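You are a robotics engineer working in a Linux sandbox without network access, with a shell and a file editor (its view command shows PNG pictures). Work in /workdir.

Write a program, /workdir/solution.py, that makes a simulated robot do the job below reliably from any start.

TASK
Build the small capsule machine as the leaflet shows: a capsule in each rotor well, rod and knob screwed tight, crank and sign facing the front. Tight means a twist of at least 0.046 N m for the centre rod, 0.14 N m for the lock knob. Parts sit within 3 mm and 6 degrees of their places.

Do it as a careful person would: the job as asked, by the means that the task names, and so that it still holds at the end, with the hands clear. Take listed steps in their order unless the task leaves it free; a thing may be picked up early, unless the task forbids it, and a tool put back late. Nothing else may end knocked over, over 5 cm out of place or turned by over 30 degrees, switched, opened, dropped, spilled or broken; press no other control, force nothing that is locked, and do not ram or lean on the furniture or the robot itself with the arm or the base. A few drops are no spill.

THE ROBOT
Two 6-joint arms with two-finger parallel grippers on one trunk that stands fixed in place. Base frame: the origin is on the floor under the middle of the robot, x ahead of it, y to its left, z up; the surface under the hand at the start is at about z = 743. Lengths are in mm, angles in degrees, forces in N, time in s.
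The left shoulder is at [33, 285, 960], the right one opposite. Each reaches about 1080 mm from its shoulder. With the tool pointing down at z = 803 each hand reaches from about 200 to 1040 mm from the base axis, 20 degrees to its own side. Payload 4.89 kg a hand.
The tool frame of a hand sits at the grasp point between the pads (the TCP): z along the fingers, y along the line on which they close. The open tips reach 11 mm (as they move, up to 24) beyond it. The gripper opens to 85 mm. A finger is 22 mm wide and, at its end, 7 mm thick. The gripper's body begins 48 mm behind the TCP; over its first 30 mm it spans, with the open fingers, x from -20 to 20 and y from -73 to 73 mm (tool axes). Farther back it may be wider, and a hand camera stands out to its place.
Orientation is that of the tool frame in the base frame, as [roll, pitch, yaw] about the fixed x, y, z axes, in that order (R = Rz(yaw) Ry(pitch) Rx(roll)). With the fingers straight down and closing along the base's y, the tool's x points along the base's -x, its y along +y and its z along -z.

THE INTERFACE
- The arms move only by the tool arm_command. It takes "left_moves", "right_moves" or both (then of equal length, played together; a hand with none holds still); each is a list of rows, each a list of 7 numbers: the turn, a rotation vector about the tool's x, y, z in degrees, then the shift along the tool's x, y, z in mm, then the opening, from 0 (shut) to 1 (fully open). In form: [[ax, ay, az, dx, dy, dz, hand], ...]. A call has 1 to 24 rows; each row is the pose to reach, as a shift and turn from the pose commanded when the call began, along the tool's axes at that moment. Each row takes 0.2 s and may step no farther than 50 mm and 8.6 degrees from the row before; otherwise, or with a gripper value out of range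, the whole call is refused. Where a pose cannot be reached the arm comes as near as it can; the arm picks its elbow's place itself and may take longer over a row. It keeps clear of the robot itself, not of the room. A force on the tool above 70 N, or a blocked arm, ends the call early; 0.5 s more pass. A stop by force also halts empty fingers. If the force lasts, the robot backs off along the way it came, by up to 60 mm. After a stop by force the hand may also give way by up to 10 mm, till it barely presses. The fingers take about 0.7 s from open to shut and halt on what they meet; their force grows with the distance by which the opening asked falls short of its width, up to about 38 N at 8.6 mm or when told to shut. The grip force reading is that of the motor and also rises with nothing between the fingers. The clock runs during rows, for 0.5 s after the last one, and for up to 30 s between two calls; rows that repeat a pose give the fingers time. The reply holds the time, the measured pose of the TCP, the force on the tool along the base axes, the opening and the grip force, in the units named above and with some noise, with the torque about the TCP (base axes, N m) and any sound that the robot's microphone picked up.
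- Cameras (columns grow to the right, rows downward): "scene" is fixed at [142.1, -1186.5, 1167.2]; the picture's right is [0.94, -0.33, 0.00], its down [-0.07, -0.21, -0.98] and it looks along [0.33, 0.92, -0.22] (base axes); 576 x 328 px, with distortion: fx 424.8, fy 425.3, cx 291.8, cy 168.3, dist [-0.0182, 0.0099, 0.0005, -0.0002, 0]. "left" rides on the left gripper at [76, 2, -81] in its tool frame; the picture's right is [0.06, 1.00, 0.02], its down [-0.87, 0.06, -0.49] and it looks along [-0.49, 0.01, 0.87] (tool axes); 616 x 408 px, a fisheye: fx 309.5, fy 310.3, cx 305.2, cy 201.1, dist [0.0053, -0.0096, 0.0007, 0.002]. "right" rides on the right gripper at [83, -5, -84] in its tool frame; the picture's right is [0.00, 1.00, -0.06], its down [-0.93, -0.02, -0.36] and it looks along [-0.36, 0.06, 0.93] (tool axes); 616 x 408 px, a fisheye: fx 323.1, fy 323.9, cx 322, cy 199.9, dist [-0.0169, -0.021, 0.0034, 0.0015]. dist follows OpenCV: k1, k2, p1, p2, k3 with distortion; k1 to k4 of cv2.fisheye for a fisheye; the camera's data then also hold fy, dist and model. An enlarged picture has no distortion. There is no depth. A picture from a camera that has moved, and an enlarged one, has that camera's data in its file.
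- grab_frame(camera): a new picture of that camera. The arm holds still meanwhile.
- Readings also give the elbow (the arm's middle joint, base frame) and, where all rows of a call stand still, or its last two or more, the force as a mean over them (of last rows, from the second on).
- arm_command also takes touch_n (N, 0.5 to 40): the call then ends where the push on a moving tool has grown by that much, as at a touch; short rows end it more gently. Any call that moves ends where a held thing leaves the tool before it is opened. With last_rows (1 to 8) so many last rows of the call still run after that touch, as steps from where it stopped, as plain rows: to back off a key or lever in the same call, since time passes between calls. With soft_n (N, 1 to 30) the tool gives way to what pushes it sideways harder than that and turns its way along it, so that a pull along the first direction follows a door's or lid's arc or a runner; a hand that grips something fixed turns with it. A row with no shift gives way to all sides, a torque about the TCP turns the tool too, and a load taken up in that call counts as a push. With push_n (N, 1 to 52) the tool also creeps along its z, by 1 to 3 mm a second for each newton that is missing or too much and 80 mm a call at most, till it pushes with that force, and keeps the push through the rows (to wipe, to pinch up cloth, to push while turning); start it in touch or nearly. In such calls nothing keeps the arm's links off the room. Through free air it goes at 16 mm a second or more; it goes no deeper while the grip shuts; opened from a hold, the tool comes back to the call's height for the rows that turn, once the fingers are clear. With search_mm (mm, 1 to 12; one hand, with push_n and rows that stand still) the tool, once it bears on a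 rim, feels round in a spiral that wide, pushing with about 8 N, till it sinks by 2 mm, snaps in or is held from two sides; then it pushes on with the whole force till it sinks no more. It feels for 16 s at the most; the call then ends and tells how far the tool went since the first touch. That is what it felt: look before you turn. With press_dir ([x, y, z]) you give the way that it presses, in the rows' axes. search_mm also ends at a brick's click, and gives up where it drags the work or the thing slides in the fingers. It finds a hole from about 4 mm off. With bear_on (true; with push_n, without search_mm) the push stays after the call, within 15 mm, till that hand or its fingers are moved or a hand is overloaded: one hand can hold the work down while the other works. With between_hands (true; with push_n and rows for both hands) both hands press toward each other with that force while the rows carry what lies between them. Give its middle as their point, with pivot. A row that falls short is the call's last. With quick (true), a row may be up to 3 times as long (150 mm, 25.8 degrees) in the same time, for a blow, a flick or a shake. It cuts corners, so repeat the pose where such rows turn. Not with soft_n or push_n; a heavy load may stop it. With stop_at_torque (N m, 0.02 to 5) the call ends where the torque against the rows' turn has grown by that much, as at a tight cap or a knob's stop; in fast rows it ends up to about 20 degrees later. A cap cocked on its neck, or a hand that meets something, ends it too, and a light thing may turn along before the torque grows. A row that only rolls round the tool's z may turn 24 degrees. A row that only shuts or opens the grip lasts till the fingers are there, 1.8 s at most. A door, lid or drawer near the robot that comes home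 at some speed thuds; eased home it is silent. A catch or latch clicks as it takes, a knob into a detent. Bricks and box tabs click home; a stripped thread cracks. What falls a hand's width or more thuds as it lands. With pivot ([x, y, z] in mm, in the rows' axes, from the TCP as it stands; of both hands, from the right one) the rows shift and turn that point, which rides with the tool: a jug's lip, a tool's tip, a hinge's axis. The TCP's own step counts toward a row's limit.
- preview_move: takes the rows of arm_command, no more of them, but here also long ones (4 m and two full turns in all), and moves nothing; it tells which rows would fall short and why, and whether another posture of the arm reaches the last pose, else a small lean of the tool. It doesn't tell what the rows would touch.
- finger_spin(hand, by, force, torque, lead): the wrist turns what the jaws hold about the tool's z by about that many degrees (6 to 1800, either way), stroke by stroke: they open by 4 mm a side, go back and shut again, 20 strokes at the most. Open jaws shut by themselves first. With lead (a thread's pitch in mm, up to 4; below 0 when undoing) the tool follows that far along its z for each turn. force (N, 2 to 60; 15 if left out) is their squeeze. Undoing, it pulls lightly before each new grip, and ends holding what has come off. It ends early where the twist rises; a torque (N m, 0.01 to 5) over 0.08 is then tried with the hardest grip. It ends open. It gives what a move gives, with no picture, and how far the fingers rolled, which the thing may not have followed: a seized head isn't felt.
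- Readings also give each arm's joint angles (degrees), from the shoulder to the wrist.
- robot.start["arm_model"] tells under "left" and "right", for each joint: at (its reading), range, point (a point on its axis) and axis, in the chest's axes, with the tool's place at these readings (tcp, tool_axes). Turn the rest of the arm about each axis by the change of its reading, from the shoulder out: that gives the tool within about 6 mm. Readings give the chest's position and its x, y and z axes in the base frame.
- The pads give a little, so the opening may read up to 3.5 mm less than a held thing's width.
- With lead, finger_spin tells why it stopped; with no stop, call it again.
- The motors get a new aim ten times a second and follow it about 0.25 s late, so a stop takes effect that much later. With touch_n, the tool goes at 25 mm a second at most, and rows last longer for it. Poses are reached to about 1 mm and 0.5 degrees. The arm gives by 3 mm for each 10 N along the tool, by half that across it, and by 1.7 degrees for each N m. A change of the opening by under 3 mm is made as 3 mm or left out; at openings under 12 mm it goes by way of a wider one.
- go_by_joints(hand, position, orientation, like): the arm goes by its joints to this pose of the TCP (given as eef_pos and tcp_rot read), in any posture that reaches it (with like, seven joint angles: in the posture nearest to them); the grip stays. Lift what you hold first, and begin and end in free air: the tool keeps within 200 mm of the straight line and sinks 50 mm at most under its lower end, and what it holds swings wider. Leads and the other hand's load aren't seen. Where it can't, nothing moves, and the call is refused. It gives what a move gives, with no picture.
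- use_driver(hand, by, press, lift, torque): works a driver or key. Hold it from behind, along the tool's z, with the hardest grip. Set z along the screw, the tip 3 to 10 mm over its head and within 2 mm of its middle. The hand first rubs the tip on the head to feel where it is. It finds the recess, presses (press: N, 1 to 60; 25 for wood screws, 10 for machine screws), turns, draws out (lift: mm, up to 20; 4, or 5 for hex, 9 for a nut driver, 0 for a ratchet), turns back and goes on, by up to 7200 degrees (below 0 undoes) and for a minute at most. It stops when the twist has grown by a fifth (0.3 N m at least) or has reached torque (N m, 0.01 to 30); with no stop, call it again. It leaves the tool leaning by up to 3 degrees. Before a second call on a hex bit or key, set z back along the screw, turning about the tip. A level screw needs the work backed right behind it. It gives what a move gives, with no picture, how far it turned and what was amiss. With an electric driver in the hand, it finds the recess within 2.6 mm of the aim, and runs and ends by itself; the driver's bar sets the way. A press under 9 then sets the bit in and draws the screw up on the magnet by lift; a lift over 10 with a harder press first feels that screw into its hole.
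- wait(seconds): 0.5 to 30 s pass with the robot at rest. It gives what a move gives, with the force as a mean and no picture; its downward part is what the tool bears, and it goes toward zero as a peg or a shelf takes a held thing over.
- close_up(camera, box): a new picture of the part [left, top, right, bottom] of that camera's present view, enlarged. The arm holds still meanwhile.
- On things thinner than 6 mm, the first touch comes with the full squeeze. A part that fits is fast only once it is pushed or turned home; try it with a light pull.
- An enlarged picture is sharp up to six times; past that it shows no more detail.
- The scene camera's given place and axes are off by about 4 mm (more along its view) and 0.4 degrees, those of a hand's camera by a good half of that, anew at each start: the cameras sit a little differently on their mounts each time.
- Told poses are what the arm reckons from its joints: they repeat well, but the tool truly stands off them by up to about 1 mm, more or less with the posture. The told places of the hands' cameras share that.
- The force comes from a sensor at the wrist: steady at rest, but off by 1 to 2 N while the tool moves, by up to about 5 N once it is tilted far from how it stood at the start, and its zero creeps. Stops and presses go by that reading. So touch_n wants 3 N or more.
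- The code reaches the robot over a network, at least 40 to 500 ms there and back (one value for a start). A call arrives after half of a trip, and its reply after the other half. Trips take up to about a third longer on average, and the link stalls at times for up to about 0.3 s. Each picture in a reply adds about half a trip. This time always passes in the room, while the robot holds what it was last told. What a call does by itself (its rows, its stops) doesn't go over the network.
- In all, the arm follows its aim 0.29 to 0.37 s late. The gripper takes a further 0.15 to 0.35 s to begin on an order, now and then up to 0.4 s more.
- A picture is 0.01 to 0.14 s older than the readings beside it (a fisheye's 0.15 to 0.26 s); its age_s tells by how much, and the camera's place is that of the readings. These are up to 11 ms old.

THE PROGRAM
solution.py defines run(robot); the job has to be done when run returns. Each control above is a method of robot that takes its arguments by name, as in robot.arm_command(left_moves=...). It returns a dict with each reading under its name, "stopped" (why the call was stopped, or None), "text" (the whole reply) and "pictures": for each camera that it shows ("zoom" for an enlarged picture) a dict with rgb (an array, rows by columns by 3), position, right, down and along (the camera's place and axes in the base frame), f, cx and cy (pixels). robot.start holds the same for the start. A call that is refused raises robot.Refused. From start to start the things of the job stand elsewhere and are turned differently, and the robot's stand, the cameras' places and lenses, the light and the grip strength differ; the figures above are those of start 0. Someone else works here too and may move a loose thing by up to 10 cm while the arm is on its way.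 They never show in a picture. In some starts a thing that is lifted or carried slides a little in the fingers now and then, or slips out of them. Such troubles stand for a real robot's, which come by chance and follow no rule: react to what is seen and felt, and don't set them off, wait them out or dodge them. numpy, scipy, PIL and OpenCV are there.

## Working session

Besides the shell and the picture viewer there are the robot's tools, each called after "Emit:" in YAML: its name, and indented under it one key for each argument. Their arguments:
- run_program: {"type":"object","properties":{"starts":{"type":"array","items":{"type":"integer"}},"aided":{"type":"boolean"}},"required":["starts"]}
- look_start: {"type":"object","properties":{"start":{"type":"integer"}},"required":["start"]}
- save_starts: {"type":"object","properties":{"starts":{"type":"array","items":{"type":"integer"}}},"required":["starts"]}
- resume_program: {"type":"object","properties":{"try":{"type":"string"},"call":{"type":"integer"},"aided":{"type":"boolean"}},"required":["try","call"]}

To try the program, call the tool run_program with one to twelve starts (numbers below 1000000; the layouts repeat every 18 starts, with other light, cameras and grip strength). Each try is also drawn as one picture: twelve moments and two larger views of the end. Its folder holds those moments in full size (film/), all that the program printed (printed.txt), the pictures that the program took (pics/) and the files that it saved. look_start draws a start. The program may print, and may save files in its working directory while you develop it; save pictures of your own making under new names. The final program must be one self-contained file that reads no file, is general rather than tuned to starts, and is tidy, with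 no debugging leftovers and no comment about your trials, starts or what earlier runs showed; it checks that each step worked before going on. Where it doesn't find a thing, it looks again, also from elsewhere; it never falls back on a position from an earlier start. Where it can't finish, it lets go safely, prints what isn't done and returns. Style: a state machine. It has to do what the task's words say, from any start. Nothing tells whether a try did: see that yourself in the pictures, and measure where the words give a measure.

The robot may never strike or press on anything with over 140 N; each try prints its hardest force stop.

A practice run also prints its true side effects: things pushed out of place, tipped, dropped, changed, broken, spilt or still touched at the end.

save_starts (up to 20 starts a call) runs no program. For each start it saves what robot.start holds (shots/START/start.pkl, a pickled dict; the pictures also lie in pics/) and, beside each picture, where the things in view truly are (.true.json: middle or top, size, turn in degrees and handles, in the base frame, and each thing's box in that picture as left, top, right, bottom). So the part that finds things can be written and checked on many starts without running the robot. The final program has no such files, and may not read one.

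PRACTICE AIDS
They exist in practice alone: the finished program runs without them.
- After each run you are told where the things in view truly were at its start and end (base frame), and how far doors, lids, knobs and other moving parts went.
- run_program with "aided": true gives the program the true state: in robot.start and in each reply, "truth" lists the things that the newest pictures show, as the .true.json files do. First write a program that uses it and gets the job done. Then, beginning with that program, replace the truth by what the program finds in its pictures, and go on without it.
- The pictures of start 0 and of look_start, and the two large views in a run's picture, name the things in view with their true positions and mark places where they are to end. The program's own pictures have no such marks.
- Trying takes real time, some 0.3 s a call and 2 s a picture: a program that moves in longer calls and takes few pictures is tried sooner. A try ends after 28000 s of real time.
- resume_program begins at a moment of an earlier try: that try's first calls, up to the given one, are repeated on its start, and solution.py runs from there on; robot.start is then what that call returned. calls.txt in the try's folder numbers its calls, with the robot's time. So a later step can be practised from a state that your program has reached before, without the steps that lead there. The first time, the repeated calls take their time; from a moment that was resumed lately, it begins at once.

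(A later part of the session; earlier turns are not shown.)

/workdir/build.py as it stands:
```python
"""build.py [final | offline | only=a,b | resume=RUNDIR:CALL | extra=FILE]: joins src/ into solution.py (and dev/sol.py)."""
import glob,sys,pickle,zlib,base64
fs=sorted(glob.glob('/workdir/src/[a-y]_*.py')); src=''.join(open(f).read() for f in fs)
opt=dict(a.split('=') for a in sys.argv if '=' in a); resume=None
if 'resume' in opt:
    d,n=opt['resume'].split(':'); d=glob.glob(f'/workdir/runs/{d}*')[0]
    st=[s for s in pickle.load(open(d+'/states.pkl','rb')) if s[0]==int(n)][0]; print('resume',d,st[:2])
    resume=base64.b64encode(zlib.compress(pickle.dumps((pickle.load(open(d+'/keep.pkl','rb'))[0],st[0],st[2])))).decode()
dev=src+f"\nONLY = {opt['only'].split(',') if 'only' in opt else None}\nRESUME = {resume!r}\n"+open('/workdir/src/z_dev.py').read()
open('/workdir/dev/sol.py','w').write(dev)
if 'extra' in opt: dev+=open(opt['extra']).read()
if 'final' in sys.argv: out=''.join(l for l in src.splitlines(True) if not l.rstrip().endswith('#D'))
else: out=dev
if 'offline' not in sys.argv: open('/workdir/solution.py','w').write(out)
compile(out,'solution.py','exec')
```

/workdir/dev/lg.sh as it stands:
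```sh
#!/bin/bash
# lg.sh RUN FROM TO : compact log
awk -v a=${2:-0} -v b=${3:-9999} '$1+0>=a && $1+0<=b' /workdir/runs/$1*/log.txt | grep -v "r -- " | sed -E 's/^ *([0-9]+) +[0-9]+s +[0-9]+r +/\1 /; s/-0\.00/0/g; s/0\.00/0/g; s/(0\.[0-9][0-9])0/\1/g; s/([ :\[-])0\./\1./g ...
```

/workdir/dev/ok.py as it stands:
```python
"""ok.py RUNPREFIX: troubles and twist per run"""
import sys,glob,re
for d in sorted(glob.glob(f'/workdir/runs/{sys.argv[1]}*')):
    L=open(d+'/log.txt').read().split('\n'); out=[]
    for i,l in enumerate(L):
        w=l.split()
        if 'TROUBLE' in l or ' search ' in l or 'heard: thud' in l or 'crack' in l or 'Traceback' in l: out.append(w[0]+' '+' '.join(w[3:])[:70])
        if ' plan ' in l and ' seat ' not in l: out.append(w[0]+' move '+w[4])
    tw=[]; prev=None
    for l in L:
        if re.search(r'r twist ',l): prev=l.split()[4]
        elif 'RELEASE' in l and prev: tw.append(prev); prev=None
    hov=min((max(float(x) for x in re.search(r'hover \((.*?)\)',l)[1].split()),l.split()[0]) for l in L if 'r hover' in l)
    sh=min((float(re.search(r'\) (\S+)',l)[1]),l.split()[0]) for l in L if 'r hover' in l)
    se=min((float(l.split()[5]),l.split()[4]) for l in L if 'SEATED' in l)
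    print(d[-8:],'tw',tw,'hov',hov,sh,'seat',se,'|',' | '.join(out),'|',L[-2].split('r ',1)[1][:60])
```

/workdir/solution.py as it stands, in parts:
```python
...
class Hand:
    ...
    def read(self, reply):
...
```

View /workdir/runs/035_start135/film.png

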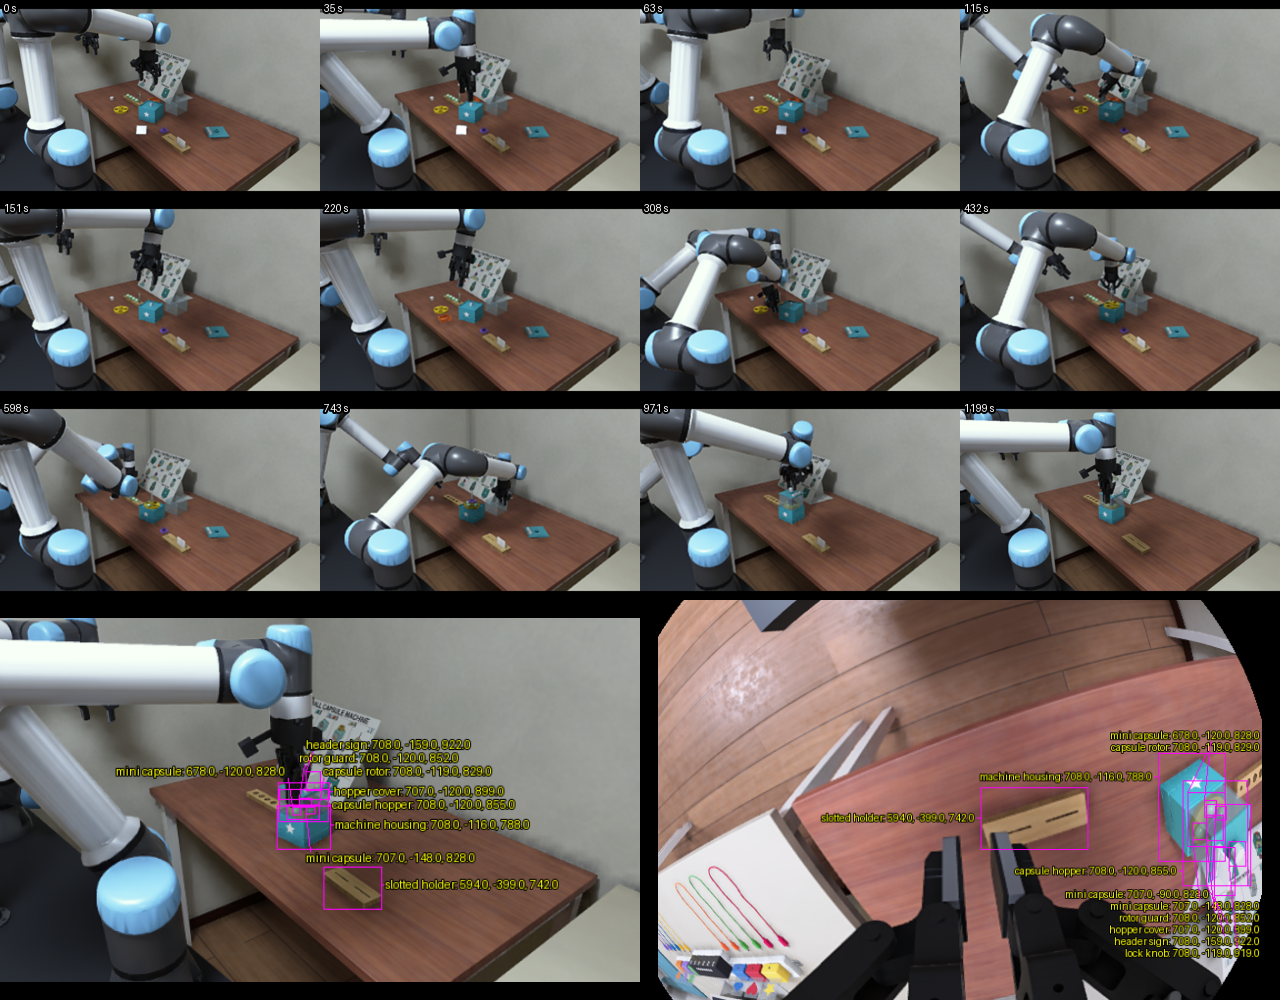

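```bash
cd /workdir; dev/lg.sh 035_start133 166 198 190 | grep -v " find "; echo; dev/lg.sh 035_start137 212 245 190 | grep -v " find "; echo; dev/lg.sh 035_start132 355 368 190; echo; dev/lg.sh 035_start134 256 270 190; ls runs/035_start133/o17* runs/035_start137/o21*
```

```text
168 machine (0.895 .844) [.55 -.26 -.25 0] [-.05 -.26 -1.11]
168 SEATED capsule 1.058 .625 [.43 .24 -.02 0 0 0]
168 plan capsule left seat 00 44.1 [0 0 3.73]
171 hover (0.623) 1.000 [0 -2.50 -.53 0 0 8.75]
173 > arm_command (stopped in row 11 (left hand): touch)
173 grip 44.0 26.1 [-.48 -.06 -10.53] [0 -.20 .50]
175 TROUBLE the fingers missed the capsule
191 housing .556 ([580.94 -56.41 738.11] -15.9 .931)
197 things leaflet:923,275,133/-125 cover:623,-439,11/-46 guard:407,-101,11/8 capsule_holder:697,130,8/97 sign_holder:471,-228,9/-83 knob:633,242,10/32 hopper:743,-164,41/-0 sign:476,-267,29
197 plan capsule left seat 00 44.1 [0 0 3.73]

213 machine (0.982 .924) [.15 -.24 -.84 -.01] [.94 -.09 -.77]
213 SEATED capsule 1.100 .544 [.44 .58 -.10 0 0 0]
213 plan guard right seat 00 38.7 [0 0 2.82]
216 hover (0.584 .236) .926 [.36 .62 .11 0 0 2.65]
219 grip 8.4 20.7 [.55 -.01 -.16] [.30 .50 -.40]
221 TROUBLE the fingers missed the guard
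237 housing .557 ([599.84 -36.22 747.75] -6.7 .94)
243 things leaflet:923,167,148/-100 cover:725,-550,10/132 capsule_holder:722,1,8/81 sign_holder:502,-381,7/-97 knob:626,262,9/46 hopper:678,-333,40/-48 sign:498,-420,27/83 guard:468,-158,10/
243 plan guard right seat 00 38.7 [0 0 2.82]

358 machine (0.797 .818) [-.33 -1.01 -1.16 .18] [-2.62 .97 -.57]
358 in hand .685 [-.08 -.63 -.30 .12 -.02 -.02]
358 head .621 .54 [0 1.00 0]
361 machine (0.748 .817) [.30 .17 -1.09 .10] [-2.65 .77 -.82]
361 in hand .704 [-.03 .74 .06 .51 -.09 -.19]
362 > arm_command (stopped in row 5 (right hand): touch)
362 insert 8.9 [0 -1.03 8.87] [-.20 -.30 .60]
363 pushed 8.9 [-.08 -1.13 8.87 -.14 -.01 0] [-.70 -.90 4.50]
364 > arm_command (the right tool went since the first touch: [-2.2, .7, -9.3] stopped in row 2 (right hand): it sank and bears again, or is held from two sides; the commanded pose is now th
364 search -.214 [.41 .52 -.21 -.84 -.01 -.20] [-.20 -1.30 1.50]
368 machine (0.809 .799) [.11 .11 -.92 .06] [-2.81 .93 -.46]
368 SEATED sign .851 .686 [.46 .78 .02 -.90 .07 -.88]

259 machine (0.865 .825) [-.33 -.21 -.89 -.06] [.23 1.45 .09]
259 in hand .533 [.15 -.71 -.18 -.05 -.09 -.19]
262 machine (0.912 .826) [.01 .03 -.35 -.07] [.28 1.65 .61]
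262 in hand .554 [.50 .47 1.03 -.02 .07 -.20]
263 > arm_command (stopped in row 13 (right hand): touch)
263 insert 6.3 [.58 .55 6.30] [-.40 -.80 1.30]
264 pushed 3.7 [.73 .27 3.70 -.07 -.17 -.08] [.30 -.50 -.90]
265 > arm_command (the right tool went since the first touch: [-1.5, .3, -.3])
265 search 05 [-.56 .50 0 -.11 -.62 -.78] [4.40 -3.20 7.10]
269 machine (0.594 .736) [1.00 1.57 -.33 4.01] [-.01 2.47 .28]
269 SEATED cover .827 .628 [-.52 -1.26 -1.02 -.48 -.23 1.12]
269 plan knob left seat 00 46.6 [0 0 4.93]
runs/035_start133/o171_hover_capsule.jpg
runs/035_start137/o213_check_capsule.jpg
runs/035_start137/o216_hover_guard.jpg
```

Emit:
run_program:
  starts: [138,139,140,141,142,143]

```text
start 138: the program ran to its end; ended at 1042 s after 334 calls; force stops 0; side effects: none; picture: runs/036_start138/film.png
truly, at the start (base frame, mm): machine housing middle [577.0, 23.0, 791.0], turned -93.0 degrees; prize scoop middle [446.0, -13.0, 747.0], turned 106.0 degrees; coin plate middle [512.0, -459.0, 745.0], turned 41.0 degrees; capsule rotor middle [380.0, 149.0, 750.0], turned -14.0 degrees; mini capsule middle [477.0, 266.0, 749.0], turned 112.0 degrees; mini capsule middle [550.0, 262.0, 758.0], turned -159.0 degrees; mini capsule middle [542.0, 226.0, 758.0], turned 175.0 degrees; mini capsule middle [534.0, 189.0, 758.0], turned -65.0 degrees; rotor guard middle [414.0, 344.0, 746.0], turned -129.0 degrees; capsule hopper middle [609.0, -139.0, 777.0], turned -148.0 degrees; hopper cover middle [809.0, -288.0, 747.0], turned 84.0 degrees; header sign middle [507.0, -259.0, 764.0], turned 131.0 degrees; centre rod middle [526.0, 153.0, 786.0], turned 69.0 degrees; lock knob middle [362.0, 382.0, 746.0], turned 147.0 degrees; capsule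 holder middle [543.0, 231.0, 744.0], turned -103.0 degrees; leaflet middle [726.0, 401.0, 875.0], turned -68.0 degrees
truly, at the end (base frame, mm): machine housing middle [580.0, 22.0, 791.0], turned -103.0 degrees; prize scoop middle [543.0, 30.0, 752.0], turned 77.0 degrees; coin plate middle [517.0, 36.0, 796.0], turned -103.0 degrees; capsule rotor middle [584.0, 21.0, 834.0], turned -13.0 degrees; mini capsule middle [590.0, 50.0, 833.0], turned 28.0 degrees; mini capsule middle [553.0, 28.0, 833.0], turned 165.0 degrees; mini capsule middle [613.0, 14.0, 833.0], turned 131.0 degrees; mini capsule middle [577.0, -9.0, 833.0], turned -142.0 degrees; rotor guard middle [584.0, 21.0, 859.0], turned -160.0 degrees; capsule hopper middle [584.0, 21.0, 861.0], turned -103.0 degrees; hopper cover middle [584.0, 21.0, 908.0], turned -103.0 degrees; header sign middle [624.0, 12.0, 931.0], turned -103.0 degrees; centre rod middle [584.0, 21.0, 884.0], turned 25.0 degrees; lock knob middle [584.0, 21.0, 929.0], turned 43.0 degrees; slotted holder middle [480.0, -228.0, 744.0], turned -49.0 degrees; capsule holder middle [545.0, 229.0, 744.0], turned -103.0 degrees
The machine is built.

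start 139: the program ran to its end; ended at 1074 s after 349 calls; force stops 0; side effects: none; picture: runs/036_start139/film.png
truly, at the start (base frame, mm): machine housing middle [653.0, 92.0, 793.0], turned 35.0 degrees; prize scoop middle [414.0, 412.0, 751.0], turned -136.0 degrees; coin plate middle [506.0, 18.0, 748.0], turned 174.0 degrees; capsule rotor middle [492.0, 279.0, 753.0], turned -112.0 degrees; mini capsule middle [641.0, 430.0, 760.0], turned -7.0 degrees; mini capsule middle [635.0, 394.0, 760.0], turned -142.0 degrees; mini capsule middle [629.0, 358.0, 760.0], turned 69.0 degrees; mini capsule middle [622.0, 322.0, 760.0], turned -151.0 degrees; rotor guard middle [436.0, 110.0, 749.0], turned -28.0 degrees; capsule hopper middle [643.0, -97.0, 780.0], turned 49.0 degrees; hopper cover middle [624.0, -278.0, 750.0], turned 111.0 degrees; header sign middle [441.0, -281.0, 767.0], turned 96.0 degrees; centre rod middle [616.0, 286.0, 788.0], turned 0.0 degrees; lock knob middle [512.0, 396.0, 749.0], turned -95.0 degrees; capsule holder middle [630.0, 364.0, 747.0], turned -100.0 degrees; slotted holder middle [436.0, -241.0, 747.0], turned -84.0 degrees
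truly, at the end (base frame, mm): machine housing middle [718.0, 49.0, 793.0], turned 24.0 degrees; prize scoop middle [734.0, 16.0, 755.0], turned -156.0 degrees; coin plate middle [743.0, -8.0, 798.0], turned 24.0 degrees; capsule rotor middle [716.0, 53.0, 835.0], turned -156.0 degrees; mini capsule middle [744.0, 66.0, 834.0], turned -34.0 degrees; mini capsule middle [690.0, 40.0, 834.0], turned -162.0 degrees; mini capsule middle [729.0, 26.0, 834.0], turned -19.0 degrees; mini capsule middle [704.0, 80.0, 834.0], turned 166.0 degrees; rotor guard middle [717.0, 53.0, 859.0], turned -30.0 degrees; capsule hopper middle [717.0, 53.0, 861.0], turned 24.0 degrees; hopper cover middle [716.0, 53.0, 907.0], turned 24.0 degrees; header sign middle [700.0, 90.0, 930.0], turned 24.0 degrees; centre rod middle [717.0, 53.0, 883.0], turned 75.0 degrees; lock knob middle [717.0, 53.0, 927.0], turned 39.0 degrees; slotted holder middle [436.0, -241.0, 747.0], turned -84.0 degrees; capsule holder middle [630.0, 362.0, 747.0], turned -101.0 degrees
APPROACH: the housing is not where it was
The machine is built.

start 140: the program ran to its end; ended at 1056 s after 340 calls; force stops 0; side effects: none; picture: runs/036_start140/film.png
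truly, at the start (base frame, mm): machine housing middle [746.0, 124.0, 789.0], turned -156.0 degrees; prize scoop middle [783.0, -283.0, 745.0], turned -125.0 degrees; coin plate middle [562.0, -78.0, 742.0], turned 80.0 degrees; capsule rotor middle [605.0, 93.0, 748.0], turned -89.0 degrees; mini capsule middle [625.0, 351.0, 755.0], turned 61.0 degrees; mini capsule middle [632.0, 314.0, 755.0], turned -71.0 degrees; mini capsule middle [638.0, 277.0, 755.0], turned -125.0 degrees; mini capsule middle [645.0, 239.0, 755.0], turned 120.0 degrees; rotor guard middle [489.0, 385.0, 743.0], turned 160.0 degrees; capsule hopper middle [545.0, -286.0, 775.0], turned -77.0 degrees; hopper cover middle [927.0, -261.0, 744.0], turned -43.0 degrees; header sign middle [652.0, -302.0, 762.0], turned 98.0 degrees; centre rod middle [651.0, 202.0, 783.0], turned 70.0 degrees; lock knob middle [499.0, 287.0, 743.0], turned -56.0 degrees; slotted holder middle [646.0, -261.0, 741.0], turned -82.0 degrees; capsule holder middle [637.0, 282.0, 741.0], turned -80.0 degrees
truly, at the end (base frame, mm): machine housing middle [761.0, -39.0, 789.0], turned -97.0 degrees; prize scoop middle [723.0, -35.0, 750.0], turned 83.0 degrees; coin plate middle [696.0, -31.0, 794.0], turned -97.0 degrees; capsule rotor middle [765.0, -40.0, 832.0], turned -97.0 degrees; mini capsule middle [760.0, -70.0, 831.0], turned 44.0 degrees; mini capsule middle [734.0, -36.0, 831.0], turned -105.0 degrees; mini capsule middle [769.0, -9.0, 831.0], turned -140.0 degrees; mini capsule middle [796.0, -44.0, 831.0], turned 98.0 degrees; rotor guard middle [766.0, -40.0, 857.0], turned 119.0 degrees; capsule hopper middle [766.0, -39.0, 860.0], turned -97.0 degrees; hopper cover middle [765.0, -39.0,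 907.0], turned -97.0 degrees; header sign middle [806.0, -44.0, 931.0], turned -97.0 degrees; centre rod middle [765.0, -39.0, 882.0], turned -65.0 degrees; lock knob middle [765.0, -39.0, 928.0], turned 35.0 degrees; capsule holder middle [637.0, 282.0, 741.0], turned -80.0 degrees; slotted holder middle [646.0, -261.0, 741.0], turned -82.0 degrees
The machine is built.

start 141: the program ran to its end; ended at 1122 s after 354 calls; force stops 0; side effects: none; picture: runs/036_start141/film.png
truly, at the start (base frame, mm): machine housing middle [595.0, -28.0, 797.0], turned -145.0 degrees; prize scoop middle [836.0, -92.0, 755.0], turned -154.0 degrees; coin plate middle [651.0, -203.0, 752.0], turned -88.0 degrees; capsule rotor middle [517.0, 151.0, 757.0], turned -109.0 degrees; mini capsule middle [772.0, 266.0, 764.0], turned 63.0 degrees; mini capsule middle [759.0, 232.0, 764.0], turned -81.0 degrees; mini capsule middle [747.0, 198.0, 764.0], turned -81.0 degrees; mini capsule middle [735.0, 165.0, 764.0], turned 99.0 degrees; rotor guard middle [570.0, 313.0, 753.0], turned 56.0 degrees; capsule hopper middle [799.0, -274.0, 783.0], turned 175.0 degrees; hopper cover middle [776.0, -485.0, 754.0], turned -55.0 degrees; header sign middle [559.0, -383.0, 771.0], turned 60.0 degrees; centre rod middle [722.0, 131.0, 792.0], turned -130.0 degrees; lock knob middle [489.0, 229.0, 753.0], turned -55.0 degrees; slotted holder middle [579.0, -349.0, 751.0], turned -120.0 degrees; capsule holder middle [749.0, 204.0, 751.0], turned -110.0 degrees
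truly, at the end (base frame, mm): machine housing middle [566.0, -41.0, 797.0], turned -123.0 degrees; prize scoop middle [535.0, -21.0, 759.0], turned -123.0 degrees; coin plate middle [514.0, -8.0, 802.0], turned -123.0 degrees; capsule rotor middle [569.0, -43.0, 838.0], turned -123.0 degrees; mini capsule middle [553.0, -68.0, 837.0], turned -44.0 degrees; mini capsule middle [585.0, -19.0, 837.0], turned -78.0 degrees; mini capsule middle [594.0, -60.0, 837.0], turned -120.0 degrees; mini capsule middle [545.0, -28.0, 837.0], turned 41.0 degrees; rotor guard middle [569.0, -43.0, 861.0], turned 12.0 degrees; capsule hopper middle [569.0, -43.0, 864.0], turned -123.0 degrees; hopper cover middle [569.0, -43.0, 909.0], turned -124.0 degrees; header sign middle [602.0, -65.0, 931.0], turned -124.0 degrees; centre rod middle [569.0, -43.0, 885.0], turned 50.0 degrees; lock knob middle [569.0, -43.0, 929.0], turned 58.0 degrees; slotted holder middle [579.0, -349.0, 751.0], turned -120.0 degrees
APPROACH: the housing is not where it was
The machine is built.

start 142: the program ran to its end; ended at 1211 s after 324 calls; force stops 0; side effects: none; picture: runs/036_start142/film.png
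truly, at the start (base frame, mm): machine housing middle [437.0, -161.0, 800.0], turned -148.0 degrees; prize scoop middle [605.0, -139.0, 757.0], turned -43.0 degrees; coin plate middle [426.0, -283.0, 755.0], turned -14.0 degrees; capsule rotor middle [461.0, 55.0, 760.0], turned -149.0 degrees; mini capsule middle [633.0, 173.0, 767.0], turned 155.0 degrees; mini capsule middle [635.0, 137.0, 767.0], turned -135.0 degrees; mini capsule middle [637.0, 101.0, 767.0], turned -3.0 degrees; mini capsule middle [639.0, 65.0, 767.0], turned -19.0 degrees; rotor guard middle [397.0, 232.0, 756.0], turned 13.0 degrees; capsule hopper middle [595.0, -321.0, 786.0], turned 29.0 degrees; hopper cover middle [634.0, -558.0, 756.0], turned 68.0 degrees; header sign middle [384.0, -451.0, 774.0], turned 62.0 degrees; centre rod middle [641.0, 29.0, 794.0], turned 59.0 degrees; lock knob middle [504.0, 187.0, 756.0], turned -117.0 degrees; capsule holder middle [637.0, 107.0, 754.0], turned -87.0 degrees; leaflet middle [885.0, 78.0, 878.0], turned -86.0 degrees
truly, at the end (base frame, mm): machine housing middle [434.0, -148.0, 800.0], turned -170.0 degrees; prize scoop middle [428.0, -112.0, 762.0], turned -170.0 degrees; coin plate middle [423.0, -87.0, 805.0], turned -170.0 degrees; capsule rotor middle [435.0, -152.0, 841.0], turned -170.0 degrees; mini capsule middle [430.0, -122.0, 840.0], turned 111.0 degrees; mini capsule middle [439.0, -181.0, 840.0], turned 176.0 degrees; mini capsule middle [406.0, -157.0, 840.0], turned 5.0 degrees; mini capsule middle [463.0, -147.0, 840.0], turned -64.0 degrees; rotor guard middle [435.0, -152.0, 865.0], turned -29.0 degrees; capsule hopper middle [434.0, -152.0, 867.0], turned 10.0 degrees; hopper cover middle [434.0, -152.0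, 912.0], turned -170.0 degrees; header sign middle [441.0, -191.0, 935.0], turned -170.0 degrees; centre rod middle [435.0, -152.0, 889.0], turned 23.0 degrees; lock knob middle [435.0, -152.0, 933.0], turned 112.0 degrees; slotted holder middle [404.0, -416.0, 754.0], turned -118.0 degrees
The machine is built.

start 143: the program ran to its end; ended at 987 s after 333 calls; force stops 0; side effects: none; picture: runs/036_start143/film.png
truly, at the start (base frame, mm): machine housing middle [715.0, 100.0, 802.0], turned 159.0 degrees; prize scoop middle [547.0, -1.0, 760.0], turned -140.0 degrees; coin plate middle [511.0, -136.0, 758.0], turned -70.0 degrees; capsule rotor middle [935.0, -196.0, 763.0], turned -68.0 degrees; mini capsule middle [632.0, 396.0, 770.0], turned -115.0 degrees; mini capsule middle [643.0, 363.0, 770.0], turned 92.0 degrees; mini capsule middle [655.0, 329.0, 770.0], turned 164.0 degrees; mini capsule middle [666.0, 295.0, 770.0], turned -154.0 degrees; rotor guard middle [512.0, 362.0, 758.0], turned -170.0 degrees; capsule hopper middle [747.0, -58.0, 789.0], turned -173.0 degrees; hopper cover middle [464.0, 232.0, 759.0], turned -172.0 degrees; header sign middle [567.0, -298.0, 776.0], turned 86.0 degrees; centre rod middle [677.0, 262.0, 797.0], turned 55.0 degrees; lock knob middle [462.0, 328.0, 759.0], turned -29.0 degrees; capsule holder middle [653.0, 334.0, 757.0], turned -71.0 degrees; slotted holder middle [570.0, -259.0, 757.0], turned -94.0 degrees
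truly, at the end (base frame, mm): machine housing middle [663.0, 99.0, 802.0], turned -154.0 degrees; prize scoop middle [646.0, 131.0, 765.0], turned -154.0 degrees; coin plate middle [635.0, 154.0, 807.0], turned -154.0 degrees; capsule rotor middle [664.0, 95.0, 842.0], turned -64.0 degrees; mini capsule middle [689.0, 108.0, 842.0], turned -120.0 degrees; mini capsule middle [676.0, 69.0, 842.0], turned 68.0 degrees; mini capsule middle [651.0, 121.0, 842.0], turned 134.0 degrees; mini capsule middle [638.0, 82.0, 842.0], turned -138.0 degrees; rotor guard middle [664.0, 95.0, 866.0], turned 159.0 degrees; capsule hopper middle [665.0, 95.0, 868.0], turned -154.0 degrees; hopper cover middle [664.0, 95.0, 912.0], turned -154.0 degrees; header sign middle [682.0, 60.0, 935.0], turned -154.0 degrees; centre rod middle [664.0, 95.0, 890.0], turned 125.0 degrees; lock knob middle [664.0, 95.0, 933.0], turned -38.0 degrees; slotted holder middle [570.0, -259.0, 757.0], turned -94.0 degrees; capsule holder middle [653.0, 335.0, 757.0], turned -71.0 degrees
The machine is built.
```

```bash
cd /workdir; python3 dev/ok.py 036; for s in 139 141; do dev/lg.sh 036_start$s 30 62 130 | grep -E "calib|hover|housing |TROUB"; done; for s in 132 133 134 135 136 137; do grep -h "r twist" runs/035_start$s/log.txt | awk '{printf "%s ", $5}'; echo; done | sed 's/0\.\([0-9][0-9]\)0/.\1/g' | cut -c1-260
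```

```text
start138 tw ['0.310', '0.320'] hov (0.433, '101') (0.594, '311') seat (0.652, 'knob') | 257 move knob | 325 search 0.642 [-2.89 0.65 0.64 0.68 0.25 -0.96] [0.20 -1.70 -0.10] | end; left to do: () cpu 114.0
start139 tw ['0.310', '0.330'] hov (0.003, '40') (0.053, '40') seat (0.672, 'knob') | 36 move housing | 40 TROUBLE the housing is not where it was | end; left to do: () cpu 151.8
start140 tw ['0.210', '0.330'] hov (0.405, '114') (0.652, '114') seat (0.614, 'hopper') | 36 move housing | end; left to do: () cpu 123.7
start141 tw ['0.340', '0.310'] hov (0.025, '40') (0.111, '40') seat (0.665, 'plate') | 36 move housing | 40 TROUBLE the housing is not where it was | 56 move housing | 287 search 0.229 [-1.31 -1.05 0.23 -0.02 -0.23 0.21] [-0.10 -3.90 9.80] | end; left to do: () cpu 153.5
start142 tw ['0.410', '0.330'] hov (0.434, '103') (0.587, '103') seat (0.695, 'knob') |  | end; left to do: () cpu 119.6
start143 tw ['0.210', '0.330'] hov (0.415, '114') (0.688, '114') seat (0.693, 'plate') | 36 move housing | end; left to do: () cpu 117.7
36 calib .881 .963 [650.62 95.33 738.86] ([-2.44 1.92 -3.76 -.19 -.24 .22] [-.20 -1.79 1.38 -.25 .20 .13]) 34.8
36 plan housing left [663.01 122.09] 00 31.5 [0 0 0]
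40 hover (03) .053 [7.92 3.32 -.12 0 0 -.71]
40 TROUBLE the housing is not where it was
56 housing .607 ([718.89 51.01 738.29] 33.8 .963)
61 hover (0.474 .046 .092 .056 .275 .036 .083 .054 .071 .081 .127 .099 .215 .126 .131 .131) .886 [.37 .17 4.47 0 -.43 -.32]
36 calib .881 .951 [597.63 -31.47 743.39] ([-1.04 .99 1.86 .02 -.05 .02] [-1.77 -.72 .58 .10 .17 .07]) -145.4
36 plan housing left [563.27 -41.55] 00 31.3 [0 0 0]
40 hover (0.025) .111 [-6.73 6.28 -.19 0 0 -.43]
40 TROUBLE the housing is not where it was
56 housing .566 ([512.73 16.46 743.62] -141.9 .951)
56 plan housing left [563.35 -41.35] 00 31.3 [0 0 0]
59 hover (0.353) .86 [-.55 -.34 0 0 0 -.03]
.04 .20 .27 .05 .06 .09 .09 .12 .14 .14 .18 .20 .22 .25 .25 .28 .30 .33 
.07 .08 .12 .19 .15 .09 .07 .13 .13 .16 .18 .20 .24 .24 .29 .29 
.03 .07 .10 .12 .09 .08 .12 .13 .16 .09 .12 .13 .16 .18 .20 .23 .22 .27 .33 .34 
.02 .16 .24 .05 .06 .05 .09 .07 .15 .14 .18 .22 .24 .27 .23 .31 .24 .31 
.03 .28 .29 .06 .07 .09 .12 .11 .19 .24 .25 .29 .34 
.05 .30 .33 .03 .02 .04 .01 .03 .04 .04 .02 .00 .01 .01 .01 .01 .02 .02 .00 .06 .07 .09 .11 .13 .09 .11 .13 .17 .16 .25 .23 .24 .28 .37 .29 
```

```bash
cd /workdir && diff -rq src /tmp/src_v035; python3 build.py final && python3 dev/lint.py; wc -l solution.py; grep -nE "open\(|pickle|truth|log\(|#D|imwrite|time\." solution.py; grep -nE "^\s*#|  # " solution.py; python3 -c "
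import ast,sys; ast.parse(open('solution.py').read()); import importlib.util as u; s=u.spec_from_file_location('s','solution.py'); m=u.module_from_spec(s); sys.modules['s']=m; s.loader.exec_module(m); print('imports ok', m.run)"; rm -rf __pycache__; tail -5 solution.py; md5sum solution.py; cp solution.py /tmp/final_v1.py
```

```text
unused arg outline eye 129
2369 solution.py
821:        return 100 * np.log(self.rgb.astype(np.float32) + 25)
24:# ---------------------------------------------------------------- poses (4 x 4, mm, degrees)
87:# ---------------------------------------------------------------- solids
340:# ---------------------------------------------------------------- the kit
341:# Sizes are nominal: the kit's common scale is measured. In every part's frame z is up and -y is the front.
403:# How many there are of each loose thing, the easiest to find first.
422:# The turns at which a part has much the same outline, and the small shapes and coloured patches that tell them apart.
432:# How parts lie on the table, as tilts about their x: the usual one first, and those that look alike in pairs.
438:# The level tops on which a part may land, and the places of parts in their holders.
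486:    spare: float = 0.0  # how far short of the way's end the fingers may let go
487:    torque: float = 0.0  # the least twist that counts as tight, N m
505:# ---------------------------------------------------------------- the arms
509:BEND_RANGE = (-172.0, 140.0)  # of the joint at the end of the forearm
736:# ---------------------------------------------------------------- pictures
912:# ---------------------------------------------------------------- fitting shapes to pictures
1013:# ---------------------------------------------------------------- finding things on the table
1019:CHANCE = 0.2  # the merit that a shape may get where there is no such thing
1020:SCATTER = 150.0  # how far a part that falls is likely to get
1326:# ---------------------------------------------------------------- free space
1345:        self.machine = {}  # the things that are built so far, with their poses in the housing's frame
1346:        self.borders = None  # far, left, right and near; walls stand at the first two
1347:        self.misses = []  # things that a close look did not bear out
1477:# ---------------------------------------------------------------- planning
1484:MEETING_SPOTS = ([(500, 320), (600, 320), (700, 320)], [(400, 440), (500, 440)], [(400, 520), (500, 520)])  # ahead, up
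1498:    onward: "Plan" = None  # the plan of the hand that takes the part over
1755:# ---------------------------------------------------------------- the job
1783:               State.INSPECT: 9, State.RECOVER: 6}  # for each step
1850:    # ------------------------------------------------------------ moving
1929:    # ------------------------------------------------------------ looking
1986:    # ------------------------------------------------------------ states: finding the things
2093:    # ------------------------------------------------------------ states: taking and carrying
2197:    # ------------------------------------------------------------ states: fitting
imports ok <function run at 0x7fd44bb3c400>
        return State.SURVEY


def run(robot):
    Job(robot).run()
627a27689e4f68413bc8f1eb0a7e8eb0  solution.py
```

Emit:
run_program:
  starts: [144,145,146,147,148,149]

```text
start 144: the program ran to its end; ended at 1088 s after 348 calls; force stops 0; side effects: none; picture: runs/037_start144/film.png
truly, at the start (base frame, mm): machine housing middle [626.0, -64.0, 796.0], turned -172.0 degrees; prize scoop middle [486.0, 14.0, 754.0], turned -174.0 degrees; coin plate middle [580.0, -160.0, 752.0], turned -23.0 degrees; capsule rotor middle [488.0, 135.0, 757.0], turned 47.0 degrees; mini capsule middle [701.0, 225.0, 764.0], turned -170.0 degrees; mini capsule middle [701.0, 190.0, 764.0], turned 7.0 degrees; mini capsule middle [700.0, 155.0, 764.0], turned 157.0 degrees; mini capsule middle [700.0, 119.0, 764.0], turned -67.0 degrees; rotor guard middle [490.0, 325.0, 753.0], turned 116.0 degrees; capsule hopper middle [740.0, -195.0, 783.0], turned -71.0 degrees; hopper cover middle [633.0, -345.0, 754.0], turned 165.0 degrees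; header sign middle [431.0, -257.0, 770.0], turned 61.0 degrees; centre rod middle [700.0, 84.0, 791.0], turned -56.0 degrees; lock knob middle [515.0, 243.0, 753.0], turned 104.0 degrees; slotted holder middle [450.0, -223.0, 751.0], turned -119.0 degrees; capsule holder middle [701.0, 160.0, 751.0], turned -91.0 degrees
truly, at the end (base frame, mm): machine housing middle [629.0, -61.0, 796.0], turned -180.0 degrees; prize scoop middle [628.0, -25.0, 759.0], turned -180.0 degrees; coin plate middle [629.0, 0.0, 801.0], turned -180.0 degrees; capsule rotor middle [629.0, -65.0, 836.0], turned 1.0 degrees; mini capsule middle [630.0, -93.0, 835.0], turned 167.0 degrees; mini capsule middle [630.0, -36.0, 835.0], turned -7.0 degrees; mini capsule middle [658.0, -65.0, 835.0], turned -147.0 degrees; mini capsule middle [601.0, -65.0, 835.0], turned -67.0 degrees; rotor guard middle [629.0, -65.0, 859.0], turned 77.0 degrees; capsule hopper middle [629.0, -65.0, 861.0], turned -90.0 degrees; hopper cover middle [629.0, -65.0, 905.0], turned -180.0 degrees; header sign middle [629.0, -104.0, 927.0], turned 180.0 degrees; centre rod middle [629.0, -64.0, 882.0], turned -63.0 degrees; lock knob middle [629.0, -64.0, 925.0], turned 21.0 degrees; slotted holder middle [449.0, -222.0, 751.0], turned -119.0 degrees
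The machine is built.

start 145: the program ran to its end; ended at 1431 s after 462 calls; force stops 0; side effects: none; picture: runs/037_start145/film.png
truly, at the start (base frame, mm): machine housing middle [560.0, 70.0, 795.0], turned 131.0 degrees; prize scoop middle [467.0, -95.0, 751.0], turned -166.0 degrees; coin plate middle [759.0, -243.0, 748.0], turned 141.0 degrees; capsule rotor middle [415.0, 230.0, 754.0], turned -99.0 degrees; mini capsule middle [647.0, 405.0, 753.0], turned 62.0 degrees; mini capsule middle [578.0, 321.0, 761.0], turned 93.0 degrees; mini capsule middle [579.0, 284.0, 761.0], turned -137.0 degrees; mini capsule middle [579.0, 246.0, 761.0], turned 174.0 degrees; rotor guard middle [706.0, 184.0, 749.0], turned 43.0 degrees; capsule hopper middle [781.0, 3.0, 781.0], turned -176.0 degrees; hopper cover middle [837.0, -128.0, 750.0], turned 105.0 degrees; header sign middle [597.0, -250.0, 768.0], turned 101.0 degrees; centre rod middle [580.0, 209.0, 789.0], turned 73.0 degrees; lock knob middle [507.0, 458.0, 750.0], turned -77.0 degrees; slotted holder middle [589.0, -209.0, 747.0], turned -79.0 degrees; capsule holder middle [578.0, 290.0, 747.0], turned -89.0 degrees
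truly, at the end (base frame, mm): machine housing middle [580.0, 40.0, 795.0], turned -139.0 degrees; prize scoop middle [556.0, 69.0, 756.0], turned -139.0 degrees; coin plate middle [538.0, 89.0, 800.0], turned -139.0 degrees; capsule rotor middle [583.0, 37.0, 838.0], turned -140.0 degrees; mini capsule middle [559.0, 17.0, 837.0], turned 91.0 degrees; mini capsule middle [563.0, 60.0, 837.0], turned 43.0 degrees; mini capsule middle [606.0, 56.0, 837.0], turned -165.0 degrees; mini capsule middle [603.0, 14.0, 837.0], turned 163.0 degrees; rotor guard middle [583.0, 37.0, 862.0], turned 33.0 degrees; capsule hopper middle [583.0, 37.0, 865.0], turned -139.0 degrees; hopper cover middle [817.0, -47.0, 750.0], turned 119.0 degrees; header sign middle [597.0, -250.0, 768.0], turned 101.0 degrees; centre rod middle [583.0, 37.0, 887.0], turned 38.0 degrees; lock knob middle [507.0, 458.0, 750.0], turned -77.0 degrees; capsule holder middle [579.0, 290.0, 747.0], turned -89.0 degrees; slotted holder middle [589.0, -209.0, 747.0], turned -79.0 degrees
CARRY: the cover slipped out of the fingers
Not seen: cover
Not seen: cover
Not seen: cover
Not seen: cover
Not seen: cover
Not seen: cover
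Not seen: cover
Not seen: cover
Not seen: cover
Not done: cover, knob, sign

start 146: the program ran to its end; ended at 1215 s after 394 calls; force stops 0; side effects: none; picture: runs/037_start146/film.png
truly, at the start (base frame, mm): machine housing middle [699.0, -70.0, 786.0], turned 119.0 degrees; prize scoop middle [529.0, 369.0, 744.0], turned -126.0 degrees; coin plate middle [527.0, -15.0, 741.0], turned 39.0 degrees; capsule rotor middle [543.0, 107.0, 747.0], turned -34.0 degrees; mini capsule middle [748.0, 295.0, 746.0], turned -61.0 degrees; mini capsule middle [829.0, 196.0, 754.0], turned -64.0 degrees; mini capsule middle [814.0, 163.0, 754.0], turned 123.0 degrees; mini capsule middle [800.0, 130.0, 754.0], turned 75.0 degrees; rotor guard middle [439.0, -125.0, 742.0], turned 125.0 degrees; capsule hopper middle [636.0, -219.0, 773.0], turned 147.0 degrees; hopper cover middle [488.0, -438.0, 743.0], turned 28.0 degrees; header sign middle [401.0, -297.0, 760.0], turned 82.0 degrees; centre rod middle [786.0, 97.0, 781.0], turned -158.0 degrees; lock knob middle [652.0, 343.0, 743.0], turned 131.0 degrees; slotted holder middle [406.0, -258.0, 740.0], turned -98.0 degrees; capsule holder middle [817.0, 168.0, 740.0], turned -113.0 degrees
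truly, at the end (base frame, mm): machine housing middle [680.0, -40.0, 786.0], turned -180.0 degrees; prize scoop middle [679.0, -4.0, 749.0], turned -179.0 degrees; coin plate middle [679.0, 22.0, 791.0], turned -180.0 degrees; capsule rotor middle [680.0, -44.0, 827.0], turned -90.0 degrees; mini capsule middle [680.0, -15.0, 826.0], turned -134.0 degrees; mini capsule middle [651.0, -44.0, 826.0], turned -63.0 degrees; mini capsule middle [709.0, -44.0, 826.0], turned 99.0 degrees; mini capsule middle [680.0, -73.0, 826.0], turned 2.0 degrees; rotor guard middle [680.0, -43.0, 851.0], turned 130.0 degrees; capsule hopper middle [679.0, -44.0, 853.0], turned -180.0 degrees; hopper cover middle [679.0, -44.0, 898.0], turned -180.0 degrees; header sign middle [679.0, -84.0, 921.0], turned -180.0 degrees; lock knob middle [680.0, -43.0, 918.0], turned -25.0 degrees; slotted holder middle [406.0, -258.0, 740.0], turned -98.0 degrees
CARRY: the hopper slipped out of the fingers
The machine is built.

start 147: the program ran to its end; ended at 982 s after 353 calls; force stops 0; side effects: none; picture: runs/037_start147/film.png
truly, at the start (base frame, mm): machine housing middle [606.0, -125.0, 788.0], turned 120.0 degrees; prize scoop middle [352.0, -79.0, 745.0], turned 119.0 degrees; coin plate middle [439.0, -233.0, 742.0], turned 151.0 degrees; capsule rotor middle [434.0, 59.0, 748.0], turned -96.0 degrees; mini capsule middle [616.0, 172.0, 755.0], turned 130.0 degrees; mini capsule middle [607.0, 137.0, 755.0], turned 78.0 degrees; mini capsule middle [597.0, 102.0, 755.0], turned 100.0 degrees; mini capsule middle [587.0, 67.0, 755.0], turned -22.0 degrees; rotor guard middle [480.0, -71.0, 743.0], turned -171.0 degrees; capsule hopper middle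 [585.0, -308.0, 774.0], turned -140.0 degrees; hopper cover middle [511.0, -488.0, 744.0], turned -36.0 degrees; header sign middle [337.0, -526.0, 761.0], turned 75.0 degrees; centre rod middle [578.0, 31.0, 782.0], turned 104.0 degrees; lock knob middle [508.0, 234.0, 743.0], turned -74.0 degrees; leaflet middle [810.0, 172.0, 871.0], turned -91.0 degrees; capsule holder middle [598.0, 108.0, 741.0], turned -105.0 degrees
truly, at the end (base frame, mm): machine housing middle [597.0, -98.0, 788.0], turned 57.0 degrees; prize scoop middle [629.0, -118.0, 750.0], turned -123.0 degrees; coin plate middle [650.0, -133.0, 793.0], turned 57.0 degrees; capsule rotor middle [594.0, -97.0, 830.0], turned -123.0 degrees; mini capsule middle [569.0, -81.0, 829.0], turned 72.0 degrees; mini capsule middle [619.0, -112.0, 829.0], turned 26.0 degrees; mini capsule middle [578.0, -121.0, 829.0], turned 57.0 degrees; mini capsule middle [610.0, -72.0, 829.0], turned -118.0 degrees; rotor guard middle [594.0, -97.0, 854.0], turned -176.0 degrees; capsule hopper middle [594.0, -97.0, 856.0], turned -123.0 degrees; hopper cover middle [594.0, -97.0, 902.0], turned 57.0 degrees; header sign middle [560.0, -75.0, 925.0], turned 57.0 degrees; centre rod middle [594.0, -96.0, 878.0], turned 1.0 degrees; lock knob middle [594.0, -96.0, 922.0], turned 12.0 degrees; slotted holder middle [348.0, -487.0, 741.0], turned -105.0 degrees; capsule holder middle [599.0, 107.0, 741.0], turned -105.0 degrees
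APPROACH: the hopper is not where it was
The machine is built.

start 148: the program ran to its end; ended at 1279 s after 400 calls; force stops 0; side effects: none; picture: runs/037_start148/film.png
truly, at the start (base frame, mm): machine housing middle [701.0, -184.0, 799.0], turned -41.0 degrees; prize scoop middle [569.0, 272.0, 757.0], turned -128.0 degrees; coin plate middle [507.0, -204.0, 755.0], turned 27.0 degrees; capsule rotor middle [499.0, 46.0, 760.0], turned -101.0 degrees; mini capsule middle [675.0, 96.0, 767.0], turned 110.0 degrees; mini capsule middle [678.0, 60.0, 767.0], turned -62.0 degrees; mini capsule middle [681.0, 25.0, 767.0], turned -28.0 degrees; mini capsule middle [684.0, -11.0, 767.0], turned -73.0 degrees; rotor guard middle [624.0, -321.0, 756.0], turned 135.0 degrees; capsule hopper middle [492.0, -91.0, 786.0], turned -87.0 degrees; hopper cover middle [717.0, -435.0, 756.0], turned -48.0 degrees; header sign middle [459.0, -449.0, 773.0], turned 86.0 degrees; centre rod middle [687.0, -46.0, 794.0], turned -86.0 degrees; lock knob middle [580.0, 117.0, 756.0], turned -97.0 degrees; capsule holder middle [680.0, 30.0, 754.0], turned -85.0 degrees; leaflet middle [923.0, 141.0, 874.0], turned -90.0 degrees
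truly, at the end (base frame, mm): machine housing middle [754.0, -201.0, 799.0], turned -57.0 degrees; prize scoop middle [724.0, -220.0, 762.0], turned 123.0 degrees; coin plate middle [703.0, -235.0, 804.0], turned -57.0 degrees; capsule rotor middle [758.0, -199.0, 840.0], turned -147.0 degrees; mini capsule middle [734.0, -216.0, 839.0], turned 45.0 degrees; mini capsule middle [774.0, -224.0, 839.0], turned -92.0 degrees; mini capsule middle [782.0, -182.0, 839.0], turned -48.0 degrees; mini capsule middle [742.0, -175.0, 839.0], turned -141.0 degrees; rotor guard middle [758.0, -199.0, 863.0], turned 149.0 degrees; capsule hopper middle [758.0, -199.0, 865.0], turned -57.0 degrees; hopper cover middle [758.0, -199.0, 910.0], turned -56.0 degrees; header sign middle [790.0, -177.0, 932.0], turned -56.0 degrees; centre rod middle [758.0, -199.0, 887.0], turned 59.0 degrees; lock knob middle [758.0, -199.0, 930.0], turned -92.0 degrees; slotted holder middle [462.0, -410.0, 754.0], turned -94.0 degrees
APPROACH: the knob is not where it was
The machine is built.

start 149: the program ran to its end; ended at 995 s after 345 calls; force stops 0; side effects: none; picture: runs/037_start149/film.png
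truly, at the start (base frame, mm): machine housing middle [686.0, -163.0, 797.0], turned -68.0 degrees; prize scoop middle [708.0, 127.0, 753.0], turned 102.0 degrees; coin plate middle [786.0, -519.0, 751.0], turned -24.0 degrees; capsule rotor middle [477.0, -600.0, 756.0], turned -69.0 degrees; mini capsule middle [825.0, 125.0, 764.0], turned -140.0 degrees; mini capsule middle [812.0, 90.0, 764.0], turned 112.0 degrees; mini capsule middle [798.0, 55.0, 764.0], turned -144.0 degrees; mini capsule middle [784.0, 21.0, 764.0], turned -144.0 degrees; rotor guard middle [501.0, -144.0, 752.0], turned -162.0 degrees; capsule hopper middle [622.0, -342.0, 783.0], turned -170.0 degrees; hopper cover middle [511.0, 2.0, 753.0], turned -80.0 degrees; header sign middle [459.0, -358.0, 770.0], turned 127.0 degrees; centre rod middle [770.0, -14.0, 792.0], turned -39.0 degrees; lock knob middle [749.0, 230.0, 752.0], turned -90.0 degrees; capsule holder middle [800.0, 61.0, 750.0], turned -112.0 degrees; slotted holder middle [435.0, -325.0, 750.0], turned -53.0 degrees
truly, at the end (base frame, mm): machine housing middle [660.0, -139.0, 797.0], turned 170.0 degrees; prize scoop middle [667.0, -103.0, 758.0], turned -10.0 degrees; coin plate middle [672.0, -76.0, 802.0], turned 170.0 degrees; capsule rotor middle [660.0, -144.0, 840.0], turned -10.0 degrees; mini capsule middle [655.0, -174.0, 839.0], turned 146.0 degrees; mini capsule middle [691.0, -149.0, 839.0], turned 89.0 degrees; mini capsule middle [631.0, -139.0, 839.0], turned -172.0 degrees; mini capsule middle [665.0, -113.0, 839.0], turned -97.0 degrees; rotor guard middle [660.0, -143.0, 865.0], turned -169.0 degrees; capsule hopper middle [659.0, -143.0, 867.0], turned 170.0 degrees; hopper cover middle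 [659.0, -143.0, 914.0], turned 170.0 degrees; header sign middle [652.0, -184.0, 937.0], turned 170.0 degrees; lock knob middle [660.0, -143.0, 935.0], turned 123.0 degrees; slotted holder middle [435.0, -325.0, 750.0], turned -53.0 degrees
The machine is built.
```

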